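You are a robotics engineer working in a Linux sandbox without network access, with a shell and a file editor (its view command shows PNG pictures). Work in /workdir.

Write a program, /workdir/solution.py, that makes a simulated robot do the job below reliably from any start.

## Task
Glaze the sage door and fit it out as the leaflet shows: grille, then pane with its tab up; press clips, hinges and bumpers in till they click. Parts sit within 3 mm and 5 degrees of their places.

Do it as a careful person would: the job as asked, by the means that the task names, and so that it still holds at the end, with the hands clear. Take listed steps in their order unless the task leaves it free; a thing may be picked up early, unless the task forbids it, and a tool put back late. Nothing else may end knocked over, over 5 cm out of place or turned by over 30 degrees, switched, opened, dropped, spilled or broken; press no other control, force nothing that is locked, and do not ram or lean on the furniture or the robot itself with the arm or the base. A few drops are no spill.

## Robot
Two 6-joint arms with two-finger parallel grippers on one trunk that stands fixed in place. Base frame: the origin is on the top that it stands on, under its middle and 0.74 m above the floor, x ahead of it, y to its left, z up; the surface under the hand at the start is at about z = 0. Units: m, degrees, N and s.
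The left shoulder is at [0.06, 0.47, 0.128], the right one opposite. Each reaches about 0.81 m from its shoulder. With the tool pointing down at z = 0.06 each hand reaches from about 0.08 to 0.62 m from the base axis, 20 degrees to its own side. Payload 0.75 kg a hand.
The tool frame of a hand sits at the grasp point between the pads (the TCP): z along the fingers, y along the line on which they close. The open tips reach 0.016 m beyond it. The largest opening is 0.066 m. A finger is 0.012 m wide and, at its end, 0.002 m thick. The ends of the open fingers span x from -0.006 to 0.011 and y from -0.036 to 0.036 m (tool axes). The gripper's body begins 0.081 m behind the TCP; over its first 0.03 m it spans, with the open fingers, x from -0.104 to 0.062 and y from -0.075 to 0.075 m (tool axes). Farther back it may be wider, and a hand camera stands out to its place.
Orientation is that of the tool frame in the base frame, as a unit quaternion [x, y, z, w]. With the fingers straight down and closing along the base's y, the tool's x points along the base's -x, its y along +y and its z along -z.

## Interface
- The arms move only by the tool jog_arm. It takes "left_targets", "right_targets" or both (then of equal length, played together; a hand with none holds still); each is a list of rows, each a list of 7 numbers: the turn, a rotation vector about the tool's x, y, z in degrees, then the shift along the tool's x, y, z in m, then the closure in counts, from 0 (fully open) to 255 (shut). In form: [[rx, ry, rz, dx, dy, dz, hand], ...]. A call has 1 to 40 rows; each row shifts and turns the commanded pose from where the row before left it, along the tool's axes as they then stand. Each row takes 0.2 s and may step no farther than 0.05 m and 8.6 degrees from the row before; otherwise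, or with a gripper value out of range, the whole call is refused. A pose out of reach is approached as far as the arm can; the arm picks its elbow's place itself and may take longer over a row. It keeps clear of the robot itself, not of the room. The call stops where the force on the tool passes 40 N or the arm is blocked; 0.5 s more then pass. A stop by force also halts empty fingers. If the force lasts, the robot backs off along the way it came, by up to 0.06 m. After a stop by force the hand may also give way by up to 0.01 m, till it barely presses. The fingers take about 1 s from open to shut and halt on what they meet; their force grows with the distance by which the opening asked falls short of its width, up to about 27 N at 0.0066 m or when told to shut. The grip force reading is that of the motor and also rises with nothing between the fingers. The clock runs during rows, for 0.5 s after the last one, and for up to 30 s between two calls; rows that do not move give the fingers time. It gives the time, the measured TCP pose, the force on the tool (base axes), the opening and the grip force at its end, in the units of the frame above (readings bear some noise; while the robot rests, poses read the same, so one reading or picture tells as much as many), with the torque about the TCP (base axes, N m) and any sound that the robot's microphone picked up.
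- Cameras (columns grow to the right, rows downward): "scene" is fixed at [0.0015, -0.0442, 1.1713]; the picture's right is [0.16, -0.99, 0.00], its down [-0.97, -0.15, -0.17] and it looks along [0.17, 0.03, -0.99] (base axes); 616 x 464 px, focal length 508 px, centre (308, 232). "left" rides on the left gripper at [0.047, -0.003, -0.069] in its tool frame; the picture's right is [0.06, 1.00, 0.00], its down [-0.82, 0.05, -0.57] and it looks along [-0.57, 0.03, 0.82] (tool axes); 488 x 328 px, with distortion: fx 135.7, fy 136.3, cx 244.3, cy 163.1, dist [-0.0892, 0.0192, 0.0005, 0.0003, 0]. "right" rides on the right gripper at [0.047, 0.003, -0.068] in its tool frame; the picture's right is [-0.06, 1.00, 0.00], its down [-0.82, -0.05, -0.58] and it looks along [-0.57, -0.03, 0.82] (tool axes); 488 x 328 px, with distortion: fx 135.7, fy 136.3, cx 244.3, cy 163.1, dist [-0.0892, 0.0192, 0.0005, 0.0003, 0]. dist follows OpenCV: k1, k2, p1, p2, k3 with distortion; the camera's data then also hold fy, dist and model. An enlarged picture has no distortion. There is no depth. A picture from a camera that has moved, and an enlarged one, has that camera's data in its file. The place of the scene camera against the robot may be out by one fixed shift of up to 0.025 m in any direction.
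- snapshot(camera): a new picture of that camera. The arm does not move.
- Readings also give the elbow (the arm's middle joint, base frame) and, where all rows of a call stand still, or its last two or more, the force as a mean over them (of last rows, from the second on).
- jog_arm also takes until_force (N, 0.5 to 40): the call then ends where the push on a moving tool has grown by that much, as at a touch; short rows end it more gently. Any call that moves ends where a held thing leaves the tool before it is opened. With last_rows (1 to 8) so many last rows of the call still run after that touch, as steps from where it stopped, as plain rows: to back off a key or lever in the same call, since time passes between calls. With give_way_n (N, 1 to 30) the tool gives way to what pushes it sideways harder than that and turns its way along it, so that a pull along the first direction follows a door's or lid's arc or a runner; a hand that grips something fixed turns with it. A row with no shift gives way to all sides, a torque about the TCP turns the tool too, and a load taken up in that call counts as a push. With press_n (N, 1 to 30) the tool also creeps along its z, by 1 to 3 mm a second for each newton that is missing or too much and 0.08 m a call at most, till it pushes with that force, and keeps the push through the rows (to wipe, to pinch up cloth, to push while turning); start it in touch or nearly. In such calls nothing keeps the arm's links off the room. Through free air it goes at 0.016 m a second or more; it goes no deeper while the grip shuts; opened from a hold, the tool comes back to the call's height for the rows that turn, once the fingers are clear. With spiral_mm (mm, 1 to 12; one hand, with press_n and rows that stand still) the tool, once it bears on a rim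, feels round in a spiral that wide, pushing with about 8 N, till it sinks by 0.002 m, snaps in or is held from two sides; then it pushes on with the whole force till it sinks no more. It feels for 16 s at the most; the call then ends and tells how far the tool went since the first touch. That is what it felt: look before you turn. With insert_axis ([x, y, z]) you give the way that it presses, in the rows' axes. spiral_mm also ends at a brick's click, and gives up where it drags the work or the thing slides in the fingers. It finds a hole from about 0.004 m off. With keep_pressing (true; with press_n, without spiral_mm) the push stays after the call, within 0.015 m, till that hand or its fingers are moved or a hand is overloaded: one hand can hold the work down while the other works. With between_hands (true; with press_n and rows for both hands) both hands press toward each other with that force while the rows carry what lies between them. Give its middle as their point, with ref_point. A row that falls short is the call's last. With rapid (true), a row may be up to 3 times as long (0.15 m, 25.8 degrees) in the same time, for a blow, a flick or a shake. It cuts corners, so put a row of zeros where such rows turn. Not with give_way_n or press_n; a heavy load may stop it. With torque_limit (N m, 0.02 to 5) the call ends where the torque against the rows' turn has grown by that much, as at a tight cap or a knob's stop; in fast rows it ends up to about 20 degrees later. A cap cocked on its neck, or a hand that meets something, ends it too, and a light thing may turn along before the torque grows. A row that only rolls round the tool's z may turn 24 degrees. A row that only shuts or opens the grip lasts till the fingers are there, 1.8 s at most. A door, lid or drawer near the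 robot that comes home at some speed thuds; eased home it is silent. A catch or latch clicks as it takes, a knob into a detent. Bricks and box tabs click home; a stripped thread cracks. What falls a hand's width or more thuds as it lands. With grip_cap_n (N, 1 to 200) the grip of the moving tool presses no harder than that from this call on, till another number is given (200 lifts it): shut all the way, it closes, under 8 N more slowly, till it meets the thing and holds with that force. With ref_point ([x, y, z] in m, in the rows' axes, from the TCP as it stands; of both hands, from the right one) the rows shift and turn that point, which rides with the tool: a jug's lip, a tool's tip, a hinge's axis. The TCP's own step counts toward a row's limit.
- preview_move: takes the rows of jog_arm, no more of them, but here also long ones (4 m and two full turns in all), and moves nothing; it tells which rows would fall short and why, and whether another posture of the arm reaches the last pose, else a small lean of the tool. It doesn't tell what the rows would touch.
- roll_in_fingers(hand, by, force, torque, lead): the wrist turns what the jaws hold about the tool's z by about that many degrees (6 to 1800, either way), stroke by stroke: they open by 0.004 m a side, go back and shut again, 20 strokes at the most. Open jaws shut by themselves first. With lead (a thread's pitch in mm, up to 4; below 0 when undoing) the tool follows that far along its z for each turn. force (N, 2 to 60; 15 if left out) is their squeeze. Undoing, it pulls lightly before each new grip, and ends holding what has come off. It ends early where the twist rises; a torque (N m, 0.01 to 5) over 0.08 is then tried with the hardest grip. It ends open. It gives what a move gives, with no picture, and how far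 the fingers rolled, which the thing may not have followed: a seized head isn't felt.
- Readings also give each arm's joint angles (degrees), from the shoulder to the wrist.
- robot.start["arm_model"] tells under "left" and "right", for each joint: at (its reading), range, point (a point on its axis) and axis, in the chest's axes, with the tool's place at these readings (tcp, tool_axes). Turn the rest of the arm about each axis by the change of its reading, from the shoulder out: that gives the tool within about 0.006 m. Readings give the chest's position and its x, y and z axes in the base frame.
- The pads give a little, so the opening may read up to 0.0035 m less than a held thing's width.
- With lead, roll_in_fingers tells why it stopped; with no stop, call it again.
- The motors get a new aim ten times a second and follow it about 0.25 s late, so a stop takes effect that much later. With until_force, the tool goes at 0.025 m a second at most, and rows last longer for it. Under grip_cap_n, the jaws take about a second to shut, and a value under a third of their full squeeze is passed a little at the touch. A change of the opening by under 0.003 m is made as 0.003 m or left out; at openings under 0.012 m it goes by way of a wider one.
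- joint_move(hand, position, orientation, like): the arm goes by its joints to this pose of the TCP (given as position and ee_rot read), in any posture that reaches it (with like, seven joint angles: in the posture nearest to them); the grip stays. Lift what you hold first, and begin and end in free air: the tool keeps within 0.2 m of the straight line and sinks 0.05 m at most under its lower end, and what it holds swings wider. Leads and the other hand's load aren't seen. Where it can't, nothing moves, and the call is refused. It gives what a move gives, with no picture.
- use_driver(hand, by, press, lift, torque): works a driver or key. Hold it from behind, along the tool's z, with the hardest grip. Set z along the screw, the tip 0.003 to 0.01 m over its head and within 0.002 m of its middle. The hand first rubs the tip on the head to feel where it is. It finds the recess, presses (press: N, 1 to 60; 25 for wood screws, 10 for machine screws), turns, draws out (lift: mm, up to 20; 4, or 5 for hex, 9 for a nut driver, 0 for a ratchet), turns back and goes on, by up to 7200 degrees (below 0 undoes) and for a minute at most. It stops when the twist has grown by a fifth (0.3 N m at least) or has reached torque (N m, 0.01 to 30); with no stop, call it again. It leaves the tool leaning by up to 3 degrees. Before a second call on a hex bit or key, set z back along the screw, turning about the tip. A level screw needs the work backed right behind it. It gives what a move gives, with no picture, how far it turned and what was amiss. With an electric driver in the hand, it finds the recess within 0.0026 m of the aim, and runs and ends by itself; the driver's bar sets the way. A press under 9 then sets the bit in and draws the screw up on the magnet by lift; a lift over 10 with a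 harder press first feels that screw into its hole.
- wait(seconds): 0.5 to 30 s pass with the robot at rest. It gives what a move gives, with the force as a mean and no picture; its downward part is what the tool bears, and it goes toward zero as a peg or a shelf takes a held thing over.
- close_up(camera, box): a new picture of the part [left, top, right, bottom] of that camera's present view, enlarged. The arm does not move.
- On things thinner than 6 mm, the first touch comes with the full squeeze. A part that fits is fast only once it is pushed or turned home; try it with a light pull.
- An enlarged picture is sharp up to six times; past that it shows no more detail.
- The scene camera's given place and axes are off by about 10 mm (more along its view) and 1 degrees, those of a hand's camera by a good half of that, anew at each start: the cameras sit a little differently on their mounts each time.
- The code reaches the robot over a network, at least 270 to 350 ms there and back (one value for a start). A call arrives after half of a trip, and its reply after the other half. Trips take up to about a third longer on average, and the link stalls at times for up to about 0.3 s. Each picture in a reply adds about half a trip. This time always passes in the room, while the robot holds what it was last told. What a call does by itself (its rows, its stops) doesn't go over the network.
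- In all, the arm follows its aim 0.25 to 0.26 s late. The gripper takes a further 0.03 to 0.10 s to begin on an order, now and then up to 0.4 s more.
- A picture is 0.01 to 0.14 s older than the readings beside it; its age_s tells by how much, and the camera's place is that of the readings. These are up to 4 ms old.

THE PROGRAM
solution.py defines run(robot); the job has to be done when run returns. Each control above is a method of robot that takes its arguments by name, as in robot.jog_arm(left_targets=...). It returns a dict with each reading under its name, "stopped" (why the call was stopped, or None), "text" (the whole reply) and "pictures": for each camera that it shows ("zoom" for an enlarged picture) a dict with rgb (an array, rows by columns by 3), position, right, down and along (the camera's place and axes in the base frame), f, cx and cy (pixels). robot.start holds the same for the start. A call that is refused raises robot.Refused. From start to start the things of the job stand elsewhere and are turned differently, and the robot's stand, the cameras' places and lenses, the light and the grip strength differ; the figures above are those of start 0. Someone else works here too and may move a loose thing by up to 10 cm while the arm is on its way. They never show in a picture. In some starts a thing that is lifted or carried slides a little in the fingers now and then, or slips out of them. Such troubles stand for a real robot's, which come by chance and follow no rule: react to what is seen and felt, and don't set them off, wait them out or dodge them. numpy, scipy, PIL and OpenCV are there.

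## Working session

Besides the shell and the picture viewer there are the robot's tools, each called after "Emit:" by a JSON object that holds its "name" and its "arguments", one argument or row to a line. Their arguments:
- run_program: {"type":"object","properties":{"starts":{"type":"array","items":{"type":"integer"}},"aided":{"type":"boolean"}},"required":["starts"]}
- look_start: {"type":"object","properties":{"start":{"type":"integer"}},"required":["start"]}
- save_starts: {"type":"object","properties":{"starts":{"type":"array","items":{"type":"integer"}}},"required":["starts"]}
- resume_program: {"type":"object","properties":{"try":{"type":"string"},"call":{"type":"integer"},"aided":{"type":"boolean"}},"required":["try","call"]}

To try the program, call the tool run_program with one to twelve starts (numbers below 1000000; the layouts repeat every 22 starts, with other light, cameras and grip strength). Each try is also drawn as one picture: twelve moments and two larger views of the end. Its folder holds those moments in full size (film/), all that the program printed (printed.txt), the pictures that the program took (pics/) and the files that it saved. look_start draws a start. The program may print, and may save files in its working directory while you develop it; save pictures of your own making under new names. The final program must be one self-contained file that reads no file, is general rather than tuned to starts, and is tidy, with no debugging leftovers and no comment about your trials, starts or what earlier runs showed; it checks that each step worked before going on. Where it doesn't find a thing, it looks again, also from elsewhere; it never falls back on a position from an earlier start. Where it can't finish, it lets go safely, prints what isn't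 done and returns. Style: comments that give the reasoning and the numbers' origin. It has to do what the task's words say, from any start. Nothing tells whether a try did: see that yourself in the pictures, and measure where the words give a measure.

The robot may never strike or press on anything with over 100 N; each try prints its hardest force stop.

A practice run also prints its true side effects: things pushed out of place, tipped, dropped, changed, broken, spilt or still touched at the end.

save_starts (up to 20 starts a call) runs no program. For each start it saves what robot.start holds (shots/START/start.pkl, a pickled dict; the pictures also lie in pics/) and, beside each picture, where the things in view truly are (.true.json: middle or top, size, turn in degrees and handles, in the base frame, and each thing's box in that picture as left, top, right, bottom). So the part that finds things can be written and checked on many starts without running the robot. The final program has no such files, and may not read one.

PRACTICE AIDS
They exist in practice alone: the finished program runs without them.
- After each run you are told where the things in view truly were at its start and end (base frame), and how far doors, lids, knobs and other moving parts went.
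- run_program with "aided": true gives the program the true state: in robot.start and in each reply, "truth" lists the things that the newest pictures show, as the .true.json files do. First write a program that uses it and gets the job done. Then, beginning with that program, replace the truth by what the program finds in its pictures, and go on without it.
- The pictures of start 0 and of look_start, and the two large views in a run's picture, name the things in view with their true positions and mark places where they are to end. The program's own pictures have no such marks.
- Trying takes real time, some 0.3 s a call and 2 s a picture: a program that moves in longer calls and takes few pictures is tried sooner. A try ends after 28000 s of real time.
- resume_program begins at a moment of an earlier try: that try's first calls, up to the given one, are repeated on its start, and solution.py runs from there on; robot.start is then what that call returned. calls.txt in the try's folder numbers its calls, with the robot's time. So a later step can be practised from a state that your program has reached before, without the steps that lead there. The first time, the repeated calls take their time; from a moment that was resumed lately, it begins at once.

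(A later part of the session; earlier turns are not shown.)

```bash
cd /workdir && ls && wc -l src/*.py && for f in src/*.py; do awk -v f=$f 'length>120 && !/#dev$/{print f":"FNR": "$0}' $f; done
```

```text
build.py
data
dev.py
exp1.py
exp2.py
exp3.py
exp4.py
exp5.py
exp6.py
exp7.py
exp_bend.py
exp_cal.py
exph.py
expr.py
lg.sh
lib.py
mk.sh
mont.py
pics
runs
shots
show.py
solution.py
src
start0
stress.py
stress2.py
tmp
vw.py
   119 src/a_geometry.py
   150 src/b_fit.py
   106 src/c_door.py
    98 src/ca_shapes.py
   175 src/cb_find.py
    61 src/d_room.py
   366 src/e_arm.py
    75 src/f_calibration.py
   146 src/g_cell.py
   130 src/h_parts.py
   168 src/i_stock.py
   149 src/j_plan.py
   253 src/k_hands.py
   141 src/l_job.py
  2137 total
src/ca_shapes.py:48:             own = [np.c_[e[:, :3] + e[:, 9:] * np.where(abs(lean) > 0.707, graze * np.sign(lean), e[:, 6:9]), e[:, 3:6]]]
src/ca_shapes.py:51:                 own += [line(p - 0.8 * half[2] * Z, p + 0.8 * half[2] * Z, 0.001) for p in (centre - across, centre + across)]
src/ca_shapes.py:76:                *[box((x - w, x + w), (-72, 72), (-8, 0)) for x, w in ((-112.5, 4.5), (-37.7, 7), (37.7, 7), (112.5, 4.5))])
src/ca_shapes.py:98:         view.hidden |= view.outline(np.stack(np.meshgrid(np.linspace(*x, 12), np.linspace(*y, 12), z), -1).reshape(-1, 3), door, 2)
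src/cb_find.py:37:     return 70 * ramp(r - b, 0.55, 0.42) * ramp(b - r, 0.2, 0.08) * np.maximum(ramp(g - r, 0.02, -0.01), ramp(g - b, 0.2, 0.1))
src/cb_find.py:69:             cv2.fillConvexPoly(pattern, cv2.convexHull(cells(corners, T)[:, ::-1].round().astype(np.int32)), (0, 0, 0.4))
src/cb_find.py:94:     inner, outer = (cv2.filter2D(tint * seen, -1, disc / disc.sum()) / np.maximum(cv2.filter2D(seen, -1, disc / disc.sum()), 0.5)
src/cb_find.py:106:     fit.merit = fit.share * (1 if fit.T[2, 2] > 0.7 else 0.85)      # on its side, a hinge fits any straight edge a little
src/d_room.py:33:         self.put("pole", np.eye(4), [((-0.07, 0.03), (-0.035, 0.035), (0, 1)), ((-0.05, 0.05), (-0.05, 0.05), (0, 0.03))])
src/e_arm.py:199:         if min(map(self.margin, path)) < min(-2, max(-20, self.margin(first) - 1)) or abs(np.diff([first] + path, axis=0)).max() > 1:
src/g_cell.py:74:             for width, box in ((0.034, (199, 110, 289, 170)), (0.012, (203, 112, 285, 167)), (OPEN, (174, 100, 314, 194))):
src/g_cell.py:86:         for arm, y, yaw in ((self.left, 0.08, -30), (self.right, -0.08, 30), (self.left, 0.2, -70), (self.right, -0.2, 70)):
src/g_cell.py:89:                 T, score = search_frame(view, sage(view), door_pattern, shift(0.32, 0, DOOR_TOP), (0.12, 0.25), range(-24, 25, 4))
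src/g_cell.py:114:         foot, score = search_frame(view, 100 * greyness(view), leaflet_pattern, guess, (0.048, 0.128), range(-10, 11, 2))
src/g_cell.py:133:             if seen < len(DOOR_LOOKS) and self.look_from(arm, apply(self.door, (x, y * own, 0)), distance, -yaw * own, tilt):
src/h_parts.py:86: grille = Kind("grille", GRILLE, [Grip(reaching((0, 0, -0.004), lean, 0.004), 0.014, 0.010) for lean in range(-35, 36, 5)],
src/h_parts.py:87:               rests=[(0, 0)], tumbles=PROPPED, relays=[], level=0.025, entry=0.013, good=0.6, symmetry=180, lean=(4, 4, 5))
src/h_parts.py:89:             rests=[(0, 0)], tumbles=PROPPED, relays=[], level=0.038, entry=0.005, good=0.6, symmetry=180, lean=(4, 4, 7),
src/h_parts.py:99:              rests=[(18, 0), (4, 0), (18, 18), (18, -18)], tumbles=TUMBLED, relays=[21], level=0.018, entry=0.0107, good=0.5, tint=steeliness,
src/h_parts.py:130:             + [Seat(kind, *hole) for kind, holes in zip(FITTINGS, (CLIP_HOLES, CUP_HOLES, BUMPER_HOLES)) for hole in holes])
src/i_stock.py:134:                     return self.plausible(kind, spot) and (self.over_door(spot) if raised else self.room.gap(spot, only=["door"]) > 0.002)
src/i_stock.py:145:             if fit.merit >= least * kind.good and self.missing(kind) and self.plausible(kind, apply(fit.T, kind.middle)):
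src/i_stock.py:159:             looks += [(at, yaw - heading(at - self.arm_for(at).shoulder), 15, 0.12) for at, yaw in walls if not self.seats[0].part]
src/j_plan.py:115:                 and norm(apply(T, self.kind.middle) - self.part.middle) > 0.01 * (degrees_between(T[:3, 2], self.part.T[:3, 2]) < 20)]
src/k_hands.py:163:             holes = best_near(lambda start: fit_edges(views[1:], lambda eye: rims, start, spread((1, 1, 0.01), 0.001), (8, 5, 3, 2, 1.5)), door)
src/k_hands.py:206:                 arm.follow(arm.line_to(up(0.005) @ arm.pose, 0.003) + [arm.aim(up(entry + 0.004) @ hand)] * 2, touching=True)
src/l_job.py:23:         return [part for part in self.parts if part.kind in FITTINGS and self.over_door(part.middle) and part.middle[2] < DOOR_TOP]
src/l_job.py:54:                         options.append((abs(slant) + max(0, 20 - arm.margin(q)) + 4 * stretch_cost(q, 0) + 6 * self.parked(arm)
src/l_job.py:93:                 for other in [other for other in self.parts if not other.seat]:      # itself, or what seems to hem it in
```

```bash
cd /workdir && cat build.py mk.sh lg.sh && cat src/a_geometry.py src/b_fit.py
```

```text
import sys,glob
parts=sorted(glob.glob('src/*.py'))
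s=''.join(open(p).read() for p in parts)
clean=''.join(l for l in s.splitlines(True) if not l.rstrip().endswith('#dev'))
open('lib.py','w').write(clean)
if len(sys.argv)>1:
    for extra in sys.argv[1:]: s+='\n\n'+open(extra).read()
else: s=clean
open('solution.py','w').write(s)
compile(s,'solution.py','exec')
#!/bin/sh
# mk.sh [state.pkl]: development build, optionally resuming from a saved state
cd /workdir
if [ -n "$1" ]; then sed "s#^RESUME = None#RESUME = '/workdir/$1'#" expr.py > tmp/expr_.py; else cp expr.py tmp/expr_.py; fi
python3 build.py dev.py tmp/expr_.py
#!/bin/sh
# lg.sh run-prefix [from-call] [to-call]: the log without the chatter
cat /workdir/runs/$1*/log.txt | grep -v "sits?\|    lower\|^door\|^saved\|unturned" | sed 's/  */ /g; s/np.float64//g' | cut -c1-${W:-170}
import contextlib
import functools
import itertools

import cv2
import numpy as np

X, Y, Z = np.eye(3)
DOWN = np.diag([-1.0, 1.0, -1.0])      # tool axes with the fingers straight down


class Trouble(Exception):
    """A step did not work; the text says what was seen or felt."""


class OutOfReach(Trouble):
    """A move was not begun, as the arm has no safe way to make it."""


class DeadEnd(Exception):
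    """Trying again would not help."""


# ---------------------------------------------------------------- geometry
# Poses are 4 x 4 matrices. Lengths are in m; angles are in radians unless named degrees.

def rot(vector):
    return cv2.Rodrigues(np.asarray(vector, float))[0]


def rotvec(R):
    half = np.array([R[2, 1] - R[1, 2], R[0, 2] - R[2, 0], R[1, 0] - R[0, 1]]) / 2
    if np.trace(R) > 2.999:             # OpenCV rounds tiny turns to nothing
        return half
    return cv2.Rodrigues(np.ascontiguousarray(R))[0].ravel()


def pose(R=np.eye(3), p=(0, 0, 0)):
    T = np.eye(4)
    T[:3, :3], T[:3, 3] = R, p
    return T


def shift(*p):
    return pose(p=np.ravel(p))


def up(height):
    return shift(0, 0, height)


def turn(axis, degrees):
    return pose(rot(np.asarray(axis) * np.radians(degrees)))


def inv(T):
    return pose(T[:3, :3].T, -T[:3, :3].T @ T[:3, 3])


def apply(T, points):
    return np.asarray(points) @ T[:3, :3].T + T[:3, 3]


def stepped(T, x):
    """T shifted by x[:3] and turned by x[3:], both in its own axes."""
    return T @ pose(rot(x[3:]), x[:3])


def step_between(A, B):
    """The x for which stepped(A, x) is B."""
    D = inv(A) @ B
    return np.r_[D[:3, 3], rotvec(D[:3, :3])]


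def blend(A, B, share):
    return stepped(A, step_between(A, B) * share)


def norm(v):
    return float(np.linalg.norm(v))


def unit(v):
    return np.asarray(v, float) / max(norm(v), 1e-12)


def cross(a, b):
    return np.array([a[1] * b[2] - a[2] * b[1], a[2] * b[0] - a[0] * b[2], a[0] * b[1] - a[1] * b[0]])


def angle_about(axis, a, b):
    """The turn about axis that takes a toward b."""
    return np.arctan2(axis @ cross(a, b), a @ b - (a @ axis) * (b @ axis))


def degrees_between(a, b):
    return float(np.degrees(np.arccos(np.clip(unit(a) @ unit(b), -1, 1))))


def heading(v):
    return float(np.degrees(np.arctan2(v[1], v[0])))


def wrapped(a):
    return (a + np.pi) % (2 * np.pi) - np.pi


def spread(mm, degrees):
    """Standard deviations of a pose (3 shifts, 3 turns), from mm and degrees."""
    return np.r_[np.broadcast_to(mm, 3) / 1000.0, np.radians(np.broadcast_to(degrees, 3))]


def ramp(value, low, high):
    return np.clip((value - low) / (high - low), 0, 1)


def quaternion_matrix(q):
    q = unit(q) * (1 if q[3] >= 0 else -1)
    return rot(unit(q[:3]) * 2 * np.arctan2(norm(q[:3]), q[3]))


# ---------------------------------------------------------------- pictures and edge fitting

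class View:
    """An enlarged, hence undistorted, picture with the pose of its camera."""

    def __init__(self, picture, camera, gains=1.0):
        self.raw = picture["rgb"]
        self.rgb = cv2.GaussianBlur((self.raw * gains).astype(np.float32), (0, 0), 0.6)
        self.f = picture["f"]
        self.centre = np.array([picture["cx"], picture["cy"]]) - 0.5
        self.camera = camera
        self.hidden = np.zeros(self.rgb.shape[:2], np.uint8)    # 1 where the fingers or a load block the view
        self.bars = self.glass = self.hidden > 0                # where the grille or bare glass is the background

    def pixels(self, points, T=np.eye(4)):
        """Where points of a thing at pose T show in the picture."""
        q = apply(inv(self.camera) @ T, points)
        return q[..., :2] / np.maximum(q[..., 2:], 1e-3) * self.f + self.centre

    def on_level(self, pixel, z):
        """The point at height z that a pixel shows."""
        ray = self.camera[:3, :3] @ np.r_[(np.asarray(pixel) - self.centre) / self.f, 1]
        return self.camera[:3, 3] + ray * (z - self.camera[2, 3]) / min(ray[2], -1e-3)

    def sample(self, image, uv):
        uv = np.clip(uv, -9e3, 9e3).astype(np.float32)
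        return cv2.remap(image, uv[..., 0], uv[..., 1], cv2.INTER_LINEAR, borderMode=cv2.BORDER_REPLICATE)

    def shows(self, uv, margin=2):
        rows, columns = self.hidden.shape
        inside = (uv > margin).all(-1) & (uv < [columns - 1 - margin, rows - 1 - margin]).all(-1)
        at = np.where(inside[..., None], uv, 0).round().astype(int)
        return inside & (self.hidden[at[..., 1], at[..., 0]] == 0)

    def outline(self, points, T=np.eye(4), grow=0):
        """A mask of the convex outline of those points that lie before the camera."""
        mask = np.zeros_like(self.hidden)
        points = points[apply(inv(self.camera) @ T, points)[:, 2] > 0.012]
        if len(points) < 3:
            return mask
        hull = cv2.convexHull(np.clip(self.pixels(points, T), -9e3, 9e3).round().astype(np.int32))
        cv2.fillConvexPoly(mask, hull, 1)
        if grow:
            cv2.polylines(mask, [hull], True, 1, 2 * grow)
        return mask

    def top_view(self, image, centre, half, cell):
        """The level plane through centre, laid flat with rows along x; and where that is seen."""
        x, y = (np.arange(-h, h + cell / 2, cell) for h in half)
        grid = np.stack(np.meshgrid(x, y, [0.0], indexing="ij"), -1)[:, :, 0] + centre
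        uv = self.pixels(grid)
        return self.sample(image, uv), self.shows(uv), grid


def line(a, b, gap=0.003):
    """Points along an edge, each with the edge's direction: rows of 6 numbers."""
    a, b = np.array(a, float), np.array(b, float)
    count = max(2, round(norm(b - a) / gap))
    share = (np.arange(count)[:, None] + 0.5) / count
    return np.hstack([a + share * (b - a), np.tile(unit(b - a), (count, 1))])


def ring(centre, radius, count):
    a = (np.arange(count) + 0.5) * 2 * np.pi / count
    return np.c_[centre + radius * np.c_[np.cos(a), np.sin(a), 0 * a], -np.sin(a), np.cos(a), 0 * a]


def sides(hx, hy, z, centre=(0, 0), gap=0.004):
    """The four edges of a level rectangle, anticlockwise from the one that faces +x."""
    corners = [(centre[0] + a * hx, centre[1] + b * hy, z) for a, b in ((1, -1), (1, 1), (-1, 1), (-1, -1))]
    return [line(corners[k], corners[(k + 1) % 4], gap) for k in range(4)]


class Fit:
    """A fitted pose, its information matrix, and the share and count of edge points that agree."""

    def __init__(self, T, information=np.zeros((6, 6)), share=0.0, count=0):
        self.T, self.information, self.share, self.count = T, information, share, count


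def edges_near(view, image, edges, T, reach, least):
    """Looks across each edge of a model for brightness steps within reach pixels.

    A colour image gives steps of any kind; a one-channel image only rises toward the inside of
    an anticlockwise outline. Returns the points, their pixels and normals, and each step's
    offset and strength."""
    uv = view.pixels(edges[:, :3], T)
    along = view.pixels(edges[:, :3] + 1e-4 * edges[:, 3:], T) - uv
    normal = along[:, ::-1] * [1, -1] / (np.linalg.norm(along, axis=1, keepdims=True) + 1e-12)
    seen = view.shows(uv)
    points, uv, normal = edges[seen, :3], uv[seen], normal[seen]
    if len(points) < 4:
        return None
    offsets = np.arange(-reach - 1, reach + 1.01, 0.5)
    path = uv[:, None] + offsets[:, None] * normal[:, None]
    profile = view.sample(image, path)
    slope = profile[:, 2:] - profile[:, :-2]
    if image.ndim == 3:
        slope = np.linalg.norm(slope, axis=2)
    a, b, c = slope[:, :-2], slope[:, 1:-1], slope[:, 2:]
    peak = (b > a) & (b >= c) & (b > least) & view.shows(path[:, 2:-2], 1)
    where = offsets[2:-2] + peak * 0.25 * (a - c) / np.minimum(a - 2 * b + c, -1e-6)
    return points, uv, normal, where, np.where(peak, np.minimum(b, 8 * least), 0)


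def fit_edges(views, model, T, prior, reaches, feature=None, least=4.0, expected=None):
    """Moves pose T till the edges of model(eye) lie on steps in the views.

    prior holds the standard deviations about the expected pose. The search narrows through
    reaches (pixels); stray steps get little weight (Cauchy), and as neighbouring points share
    their errors, four count as one."""
    expected = T if expected is None else expected
    stiffness = np.diag(1 / prior ** 2)
    images = [feature(view) if feature else view.rgb for view in views]
    for reach in reaches:
        found = [(view, edges_near(view, image, model(apply(inv(T), view.camera[:3, 3])), T, reach, least))
                 for view, image in zip(views, images)]
        found = [(view, *steps) for view, steps in found if steps]
        if not found:
            return Fit(T)
        for _ in range(3):
            information, pull, agree = np.zeros((6, 6)), np.zeros(6), []
            for view, points, uv, normal, where, strength in found:
                relative = inv(view.camera) @ T
                q = apply(relative, points)
                off = where - ((view.pixels(points, T) - uv) * normal).sum(1)[:, None]
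                merit = strength * np.exp(-0.5 * (off / (0.6 * reach)) ** 2)
                hit = merit.max(1) > 0
                off = off[np.arange(len(off)), merit.argmax(1)] * hit
                per_metre = np.c_[normal, -(normal * q[:, :2]).sum(1) / q[:, 2]] * view.f / q[:, 2:]
                per_metre = per_metre @ relative[:3, :3]
                J = np.c_[per_metre, np.cross(points, per_metre)]
                weight = hit / (1 + (off / max(0.3, reach / 4)) ** 2) / max(0.3, reach / 3) ** 2 / 4
                information += J.T @ (J * weight[:, None])
                pull += J.T @ (weight * off)
                agree.append(hit & (abs(off) < max(0.8, reach / 2)))
            T = stepped(T, np.linalg.solve(information + stiffness, pull - stiffness @ step_between(expected, T)))
    agree = np.concatenate(agree)
    return Fit(T, information, float(agree.mean()), int(agree.sum()))


def best_near(fit_from, T):
    """The fit that starts from pose T, unless it is poor and one from 2 mm aside is clearly better."""
    first = fit_from(T)
    if first.share > 0.8:
        return first
    others = [fit_from(T @ turn(Z, a) @ shift(0.002, 0, 0) @ turn(Z, -a)) for a in range(0, 360, 45)]
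    return max(first, *others, key=lambda fit: fit.share + 0.1 * (fit is first))
```

```bash
cd /workdir && cat src/c_door.py src/ca_shapes.py src/cb_find.py
```

```text
# ---------------------------------------------------------------- the door
# Measured in close-ups. Origin: the middle of its upper face; x runs toward the hinge side.

DOOR_TOP = 0.050                        # its upper face over the table
DOOR_HALF = (0.120, 0.165)
DOOR_THICK = 0.020
REBATE_HALF = (0.0728, 0.1178)
REBATE_DEEP = 0.012
WINDOW_HALF = (0.0648, 0.1098)
JIG_HALF = (0.150, 0.197)
JIG_TOP = 0.012
CLIP_HOLES = [(0.0795, 0.0), (0.0, 0.1245), (0.0, -0.1245), (-0.0795, 0.0)]
CUP_HOLES = [(0.0975, 0.100), (0.0975, -0.100)]
BUMPER_HOLES = [(-0.103, 0.148), (-0.103, -0.148)]
DOOR_FACE = np.vstack(
    sides(*DOOR_HALF, 0) + sides(*REBATE_HALF, 0)
    + sides(0.011, 0.025, 0, (-0.100, -0.055))                                   # the blue label
    + [ring((*c, 0), 0.0029, 12) for c in CLIP_HOLES] + [ring((*c, 0), 0.0025, 12) for c in BUMPER_HOLES]
    + [ring((*c, 0), 0.0177, 24) for c in CUP_HOLES]
    + [ring((0.088, c[1] + side, 0), 0.0042, 12) for c in CUP_HOLES for side in (-0.024, 0.024)])
DOOR_PLAIN = np.vstack(sides(0.115, 0.160, 0) + sides(0.080, 0.135, 0))[:, :3]
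DOOR_COLOUR = np.array([153, 161, 118])  # its average; light and camera tint a picture by up to 12 percent


def door_face(eye):
    return DOOR_FACE


def door_outline(eye):
    """The border of all that is green, which takes in whichever walls face the eye."""
    edges = []
    for k, out in enumerate((X, Y, -X, -Y)):
        far = eye @ out
        edges.append(sides(*DOOR_HALF, -DOOR_THICK if far > DOOR_HALF[k % 2] else 0)[k])
        if far < WINDOW_HALF[k % 2]:
            inner = sides(*WINDOW_HALF, -DOOR_THICK)[k]
        elif (far - REBATE_HALF[k % 2]) * REBATE_DEEP > eye[2] * (REBATE_HALF[0] - WINDOW_HALF[0]):
            inner = sides(*REBATE_HALF, 0)[k]
        else:
            inner = sides(*WINDOW_HALF, -REBATE_DEEP)[k]
        edges.append(inner * [1, 1, 1, -1, -1, -1])
    return np.vstack(edges)


def white_balance(view, door):
    """The gains for red, green and blue that give the door its usual hue."""
    uv = view.pixels(DOOR_PLAIN, door)
    gains = DOOR_COLOUR / np.median(view.sample(view.raw, uv[None])[0, view.shows(uv)], axis=0)
    return gains / gains[1]


def sage(view):
    """0 to 100: yellower than the table, and among the greenest of all that is. Wood is 18
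    percent redder than the door in any light."""
    r, g, b = cv2.split(np.log(cv2.GaussianBlur(view.rgb, (0, 0), 1) + 10))
    yellow = ramp(g - b, 0.06, 0.16) * (view.hidden == 0)
    greenest = np.percentile((g - r)[yellow >= 0.9 * yellow.max()], 85)
    return (100 * np.minimum(yellow, ramp(g - r - greenest, -0.11, -0.03))).astype(np.float32)


def search_frame(view, image, inside, guess, reach, turns, cell=0.004):
    """Slides and turns a flat pattern over a view of the level of pose guess.

    inside(x, y) is +1 where the image should be 100, -1 where it should be 0, else 0.
    Returns the best pose and its score, which is 1 for a full match."""
    size = 0.252
    flat, seen, grid = view.top_view(image, guess[:3, 3], np.add(reach, [size, size]), cell)
    flat = ((flat / 50 - 1) * seen).astype(np.float32)
    steps = round(size / cell)
    x, y = np.meshgrid(*[np.arange(-steps, steps + 1) * cell] * 2, indexing="ij")
    best = (guess, -1.0)
    for degrees in turns:
        R = turn(Z, degrees + heading(guess[:3, 0]))[:3, :3]
        pattern = inside(R[0, 0] * x + R[1, 0] * y, R[0, 1] * x + R[1, 1] * y).astype(np.float32)
        pattern = np.where(pattern > 0, 0.5 / (pattern > 0).sum(), 0.5 * pattern / (pattern < 0).sum())
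        score = cv2.matchTemplate(flat, pattern.astype(np.float32), cv2.TM_CCORR)
        i, j = np.unravel_index(score.argmax(), score.shape)
        if score[i, j] > best[1]:
            best = (pose(R, grid[i + steps, j + steps]), float(score[i, j]))
    return best


def door_pattern(x, y):
    def within(half, more=0.0):
        return (abs(x) < half[0] + more) & (abs(y) < half[1] + more)
    frame = within(DOOR_HALF) & ~within(WINDOW_HALF)
    return 2.0 * frame - (within(DOOR_HALF, 0.025) & ~within(WINDOW_HALF, -0.025))


def leaflet_pattern(x, y):
    """The foot of the leaflet's face, which is 0.42 m wide, with the table before and beside it."""
    return 2.0 * ((abs(x - 0.015) < 0.015) & (abs(y) < 0.21)) - ((abs(x - 0.007) < 0.023) & (abs(y) < 0.25))


def fit_door(view, guess, rough):
    """The door's pose in a view; rough if the guess may be centimetres and degrees off."""
    fit = fit_edges([view], door_face, guess, spread(1.5, 0.4), (4, 3, 2, 1.5, 1))
    if rough and fit.share < 0.93:
        prior = spread(25, 4)
        for start in (guess, search_frame(view, sage(view), door_pattern, guess, (0.05, 0.05), range(-9, 10, 3))[0]):
            start = fit_edges([view], door_outline, start, prior, (20, 14, 10, 7, 5), sage, 10, guess).T
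            other = fit_edges([view], door_face, start, prior, (4, 3, 2, 1.5, 1), expected=guess)
            fit = max(fit, other, key=lambda f: f.share)
    return fit


# ---------------------------------------------------------------- the parts' shapes

def box(x, y, z, rounding=0.0):
    """A box from its ranges in mm: centre, half sizes, False, and its edges.

    An edge point has 10 numbers: its place on the core inside the rounding, its direction,
    the way out of the solid, and the rounding."""
    ranges = np.array([x, y, z]) / 1000
    centre, half, r = ranges.mean(1), np.ptp(ranges, axis=1) / 2, rounding / 1000
    edges = []
    for along, a, b in ((X, Y, Z), (Y, Z, X), (Z, X, Y)):
        for out in (a + b, a - b, b - a, -a - b):
            ends = [centre + (out + way * along) * (half - r) for way in (-1, 1)]
            if norm(ends[0] - ends[1]) > 0.003:
                points = line(*ends, max(0.002, half.max() / 30))
                edges.append(np.c_[points, np.tile([*unit(out), r], (len(points), 1))])
    return centre, half, False, np.vstack(edges)


def rod(radius, z, rounding=(0.0, 0.0), at=(0, 0)):
    """An upright cylinder, likewise, with the rounding of its lower and upper rim."""
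    centre, half = np.r_[at, np.mean(z)] / 1000, np.array([radius, radius, np.ptp(z) / 2]) / 1000
    edges = []
    for way, r in zip((-1, 1), np.array(rounding) / 1000):
        points = ring(centre + way * (half[2] - r) * Z, half[0] - r, int(12 + 2.5 * radius))
        edges.append(np.c_[points, (np.cross(points[:, 3:], Z) + way * Z) / np.sqrt(2), np.full(len(points), r)])
    return centre, half, True, np.vstack(edges)


class Shape:
    """A part made of boxes and rods, with marks (edge points) on its faces."""

    def __init__(self, *solids, marks=np.zeros((0, 6))):
        self.solids, self.marks = solids, marks
        self.corners = [e[:, :3] + e[:, 6:9] * e[:, 9:] for *_, e in solids]
        self.points = np.vstack(self.corners)

    def edges(self, eye):
        """The edges and outlines that show from eye, a point in the part's frame."""
        found, owners = [self.marks], [np.full(len(self.marks), -1)]
        for k, (centre, half, is_rod, e) in enumerate(self.solids):
            # A rounded edge shows where the line of sight grazes it.
            graze = np.cross(e[:, 3:6], eye - e[:, :3])
            graze /= np.linalg.norm(graze, axis=1, keepdims=True) + 1e-12
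            lean = (graze * e[:, 6:9]).sum(1, keepdims=True)
            own = [np.c_[e[:, :3] + e[:, 9:] * np.where(abs(lean) > 0.707, graze * np.sign(lean), e[:, 6:9]), e[:, 3:6]]]
            if is_rod and half[2] > 0.002 and degrees_between(eye - centre, Z) % 170 > 12:
                across = unit(cross(Z, eye - centre)) * half[0]
                own += [line(p - 0.8 * half[2] * Z, p + 0.8 * half[2] * Z, 0.001) for p in (centre - across, centre + across)]
            found.append(np.vstack(own))
            owners.append(np.full(len(found[-1]), k))
        found, owners = np.vstack(found), np.concatenate(owners)
        ray = eye - found[:, :3] + 1e-9
        hidden = np.zeros(len(found), bool)
        for k, (centre, half, is_rod, e) in enumerate(self.solids):
            own = ((owners == k) | (owners < 0))[:, None]
            p, h = found[:, :3] - centre, np.maximum(half + np.where(own, -0.45 * e[:, 9].max() - 5e-5, 5e-5), 0)
            ends = np.array([-h - p, h - p]) / ray
            near, far = ends.min(0).max(1), ends.max(0).min(1)
            if is_rod:
                a, b = (ray[:, :2] ** 2).sum(1), (p[:, :2] * ray[:, :2]).sum(1)
                root = np.sqrt(np.maximum(b * b - a * ((p[:, :2] ** 2).sum(1) - h[:, 0] ** 2), 0))
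                near, far = np.maximum(near, (-b - root) / a), np.minimum(far, (root - b) / a)
            hidden |= far > np.maximum(near, 0)
        return found[~hidden]

    def mask(self, view, T, grow=0):
        return np.max([view.outline(corners, T, grow) for corners in self.corners], axis=0)


# All measured in close-ups from several sides, in mm. The origin of a fitting lies in the face
# that meets the door, with its stem or cup along -z; that of grille and pane in their upper face.
GRILLE = Shape(*[box((-117, 117), (y - w, y + w), (-8, 0)) for y, w in ((-67.5, 4.5), (0, 7), (67.5, 4.5))],
               *[box((x - w, x + w), (-72, 72), (-8, 0)) for x, w in ((-112.5, 4.5), (-37.7, 7), (37.7, 7), (112.5, 4.5))])
TAB = Shape(box((-18, 18), (-24, 24), (0, 0.2)), box((-18, 18), (-0.8, 0.8), (0, 26)))
PANE = Shape(box((-117, 117), (-72, 72), (-4, 0)), *TAB.solids)
CLIP = Shape(rod(12, (0, 9), (0, 1.1)), rod(2.6, (-8.5, 0), (0.5, 0)))
BUMPER = Shape(rod(6.5, (0, 8.9), (0, 1.5)), rod(2.2, (-7, 0), (0.8, 0)))
HINGE = Shape(box((-4.5, 64.5), (-8.1, 8.1), (8, 23.6), 1.3), rod(17.5, (-10.7, 0.5)),
              box((-6.5, 6), (-6, 6), (-5, 12.8), 1.2),
              *[box((-18.5, -0.5), (y - 9, y + 9), (0, 1.2), 0.3) for y in (-24, 24)],
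              *[rod(3.9, (-10, 0), (1, 0), (-9.5, y)) for y in (-24, 24)],
              marks=np.vstack([ring((x, 0, 0.0241), 0.0039, 14) for x in (0.024, 0.050)]
                              + [ring((-0.0095, y, 0.0018), 0.0036, 12) for y in (-0.024, 0.024)]
                              + [ring((0, 0, 0.0005), 0.0157, 40)]))
# The door's frame as four bars, each with a lip under the rebate: ranges of x, y and z.
FRAME = [(x, y, z) for (a, b), z in ((REBATE_HALF, (-REBATE_DEEP, 0)), (WINDOW_HALF, (-DOOR_THICK, -REBATE_DEEP)))
         for c, d in [DOOR_HALF]
         for x, y in (((a, c), (-d, d)), ((-c, -a), (-d, d)), ((-c, c), (b, d)), ((-c, c), (-d, -b)))]
SLAB = (np.multiply(DOOR_HALF[0], (-1, 1)), np.multiply(DOOR_HALF[1], (-1, 1)), (-DOOR_THICK, 0))


def hide_door(view, door, boxes=FRAME):
    """Masks the door, which may hide what lies lower."""
    for x, y, z in boxes:
        view.hidden |= view.outline(np.stack(np.meshgrid(np.linspace(*x, 12), np.linspace(*y, 12), z), -1).reshape(-1, 3), door, 2)


# ---------------------------------------------------------------- finding parts
# Colour tests run from 0 to 100. They go by ratios, as the light varies.

def greyness(view):
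    """0 to 1: neither as warm as wood, as cold as the table nor as green as the door."""
    r, g, b = cv2.split(np.log(cv2.GaussianBlur(view.rgb, (0, 0), 0.8) + 10))
    return ramp(abs(r - b - 0.1), 0.33, 0.18) * ramp(g - r, 0.04, 0.005)


def lightness(view):
    light = view.rgb.max(2)
    return light / np.median(light[view.hidden == 0])


def whiteness(view):
    """The glass looks grey too, but a clip is half as light again."""
    light = lightness(view)
    glass = np.median(light[view.glass]) if view.glass.mean() > 0.02 else 0
    return 100 * greyness(view) * ramp(light / max(1, 1.35 * glass), 0.7, 1.05)


def blackness(view):
    return 100 * np.maximum(greyness(view) * ramp(lightness(view), 0.75, 0.55), ramp(lightness(view), 0.3, 0.2))


def blueness(view):
    """The pane's tab is a far deeper blue than the table."""
    r, g, b = cv2.split(np.log(view.rgb + 10))
    return 100 * ramp(b - (r + g) / 2, 0.35, 0.6)


def steeliness(view):
    """Steel mirrors what is round it, so this only counts against full wood, table and door colours."""
    r, g, b = cv2.split(np.log(cv2.GaussianBlur(view.rgb, (0, 0), 0.8) + 10))
    return 70 * ramp(r - b, 0.55, 0.42) * ramp(b - r, 0.2, 0.08) * np.maximum(ramp(g - r, 0.02, -0.01), ramp(g - b, 0.2, 0.1))


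def edge_directions(image, blur):
    """Each pixel's edge direction as a vector of twice its angle; 1 long on a clear edge."""
    dx, dy = (cv2.Sobel(np.log(image + 20), cv2.CV_32F, *order) / 8 for order in ((0, 1), (1, 0)))
    doubled = np.dstack([(dx * dx - dy * dy).sum(2), 2 * (dx * dy).sum(2)])
    return cv2.GaussianBlur(doubled / ((dx * dx + dy * dy).sum(2, keepdims=True) + 0.003), (0, 0), blur)


def search(view, kind, spot, reach, attitudes):
    """Slides the part's edges and colour, in each attitude, over the level of spot.
    Returns the best score and pose."""
    eye = view.camera[:3, 3]
    cell = max(kind.radius / (16 if kind.round else 24), 1.2 * norm(eye - spot) / view.f)
    size = int(1.3 * kind.radius / cell) + 2
    half = [round(reach / cell + size) * cell] * 2
    flat, seen, grid = view.top_view(view.rgb, spot, half, cell)
    tint = view.top_view(kind.tint(view), spot, half, cell)[0] / 100 - 0.5 if kind.tint else 0 * seen
    image = (np.dstack([edge_directions(flat, 1.2), tint]) * seen[..., None]).astype(np.float32)

    def cells(points, T):
        rays = apply(T, points) - eye
        return (eye - spot + rays * (spot[2] - eye[2]) / rays[:, 2:])[:, :2] / cell + size
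    found = []
    for attitude in attitudes:
        T = shift(spot) @ attitude @ shift(-kind.middle)
        edges = kind.shape.edges(apply(inv(T), eye))
        at = cells(edges[:, :3], T)
        angle = 2 * np.arctan2(*(cells(edges[:, :3] + 1e-4 * edges[:, 3:], T) - at).T[::-1])
        pattern = np.zeros((2 * size + 1, 2 * size + 1, 3), np.float32)
        for corners in kind.shape.corners if kind.tint else []:
            cv2.fillConvexPoly(pattern, cv2.convexHull(cells(corners, T)[:, ::-1].round().astype(np.int32)), (0, 0, 0.4))
        i, j = np.clip(at.round().astype(int), 0, 2 * size).T
        pattern[i, j, :2] = -np.c_[np.cos(angle), np.sin(angle)]
        score = cv2.matchTemplate(image, pattern, cv2.TM_CCORR) / norm(pattern)
        i, j = np.unravel_index(score.argmax(), score.shape)
        found.append((float(score[i, j]), shift(grid[i + size, j + size] - spot) @ T))
    return max(found, key=lambda item: item[0])


def peaks(score, grid, least, apart):
    """The places where a score is highest, best first."""
    found = []
    while score.max() > least:
        found.append(grid[np.unravel_index(score.argmax(), score.shape)])
        score = np.where(np.linalg.norm(grid - found[-1], axis=-1) < apart, 0, score)
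    return found


def patches(view, kind, centre, half, cell=0.0015):
    """The middles of the patches of this kind's colour and size, on the level of centre."""
    flat, seen, grid = view.top_view(np.dstack([kind.tint(view) / 100, view.bars]), centre, (half, half), cell)
    tint, seen = flat[..., 0], seen * (flat[..., 1] == 0).astype(float)
    core = kind.core / cell
    x = np.arange(-int(3 * core), int(3 * core) + 1)
    far = np.hypot(*np.meshgrid(x, x)) / core
    inner, outer = (cv2.filter2D(tint * seen, -1, disc / disc.sum()) / np.maximum(cv2.filter2D(seen, -1, disc / disc.sum()), 0.5)
                    for disc in (far < 1, (far > 2.2) & (far < 3)))
    return peaks(inner - 1.5 * outer, grid, 0.4, 2.2 * kind.core)


def refine(views, kind, T, mm, degrees, expected=None):
    """Fits a part that is within about so many mm and degrees of pose T, and rates it in the last view."""
    view = views[-1]
    per_mm = view.f / norm(view.camera[:3, 3] - T[:3, 3]) / 1000
    first = np.clip(per_mm * np.max(mm), 3, 16)
    reaches = np.geomspace(first, 1.5, int(np.log(first / 1.5) / 0.35) + 2)
    fit = fit_edges(views, kind.shape.edges, T, spread(mm, degrees), reaches, expected=expected)
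    fit.merit = fit.share * (1 if fit.T[2, 2] > 0.7 else 0.85)      # on its side, a hinge fits any straight edge a little
    if kind.round and fit.count:
        fit.merit = (fit.share + likeness(view, kind, fit.T, per_mm)) / 2
    return fit


def likeness(view, kind, T, per_mm):
    """Up to 1 if a plain part's outline holds all of its colour, and edges within it show where
    it has them and nowhere else. That tells a clip that stands from one that is upside down."""
    def grown(mask, mm):
        return cv2.dilate(mask.astype(np.uint8), np.ones((2 * round(mm * per_mm) + 1,) * 2)) > 0
    inside, seen = kind.shape.mask(view, T) > 0, view.hidden == 0
    near = grown(inside, 3) & seen & (inside | ~view.bars)
    tint = kind.tint(view)[near] / 100
    filled = np.minimum(tint, inside[near]).sum() / (np.maximum(tint, inside[near]).sum() + 1)
    uv = view.pixels(kind.shape.edges(apply(inv(T), view.camera[:3, 3]))[:, :3], T)
    edges = np.zeros_like(inside)
    edges[tuple(uv[view.shows(uv)].round().astype(int).T[::-1])] = True
    busy = np.hypot(*np.gradient(cv2.GaussianBlur(view.rgb.mean(2), (0, 0), 1))) * per_mm > 8
    stray = (busy & seen & ~grown(edges | ~inside, 1.2)).sum() / ((inside & seen).sum() + 1)
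    missing = (edges & ~grown(busy, 0.6)).sum() / (edges.sum() + 1)
    return filled - min(0.4, 6 * stray) - 0.7 * missing


def improve(views, kind, T, mm, degrees, tries=6):
    """Like refine, but starts afresh from a little aside while the fit is poor, as it may have
    settled on a neighbouring edge or a shadow."""
    best = refine(views, kind, T, mm, degrees)
    for jitter in np.random.default_rng(0).normal(size=(tries, 6)):
        if best.merit > 0.7:
            break
        start = stepped(best.T, 0.6 * jitter * spread(mm, degrees))
        best = max(best, refine(views, kind, start, mm, degrees), key=lambda fit: fit.merit)
    return best


def identify(view, kind, fallen, spot, reach, tries=6):
    """The best fit of such a part within reach of spot, however it may lie."""
    def doubt(T):
        return (2 + 8 * norm(T[:2, 2]), 2, 9) if kind.round else kind.lean
    mm = max(4, 100 * kind.radius)
    best = None
    for rest in kind.rests + kind.tumbles * fallen:
        T = search(view, kind, spot, reach, kind.attitudes(*rest))[1]
        fit = refine([view], kind, T, mm, doubt(T))
        best = fit if best is None or fit.merit > best.merit else best
        if best.merit > 0.8:
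            break
    return max(best, improve([view], kind, best.T, mm, doubt(best.T), tries), key=lambda fit: fit.merit)


def sightings(view, kind, fallen, centre, half, wanted):
    """Fits to whatever looks like this kind of part in a square, at the spots that are wanted."""
    if kind.core:
        spots = [spot for spot in patches(view, kind, centre, half) if wanted(spot)][:10]
    else:
        # Too shiny or too thin for a patch. Each tile is searched as it looks from the camera.
        count = round(half / kind.radius)
        tiles = (np.mgrid[:count, :count, :1].reshape(3, -1).T * 2 + (1 - count, 1 - count, 0)) * half / count
        scores, places = [0.0], [centre]
        for tile, rest in itertools.product(tiles, kind.rests[:1] + kind.tumbles * fallen):
            score, T = search(view, kind, centre + tile, half / count, kind.attitudes(*rest))
            if score > 2 and wanted(apply(T, kind.middle)):
                scores.append(score / 10 + refine([view], kind, T, 5, kind.lean).merit)
                places.append(apply(T, kind.middle))
        spots = peaks(np.array(scores), np.array(places), 0, 0.3 * kind.radius)[:2]
    fits = [identify(view, kind, fallen, spot, 0.3 * kind.radius, 0 if kind.round else 2) for spot in spots]
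    for fit in fits:                    # a glimpse at the picture's edge proves less
        fit.merit *= 0.4 + 0.6 * view.shows(view.pixels(kind.shape.points, fit.T)).mean()
    return fits
```

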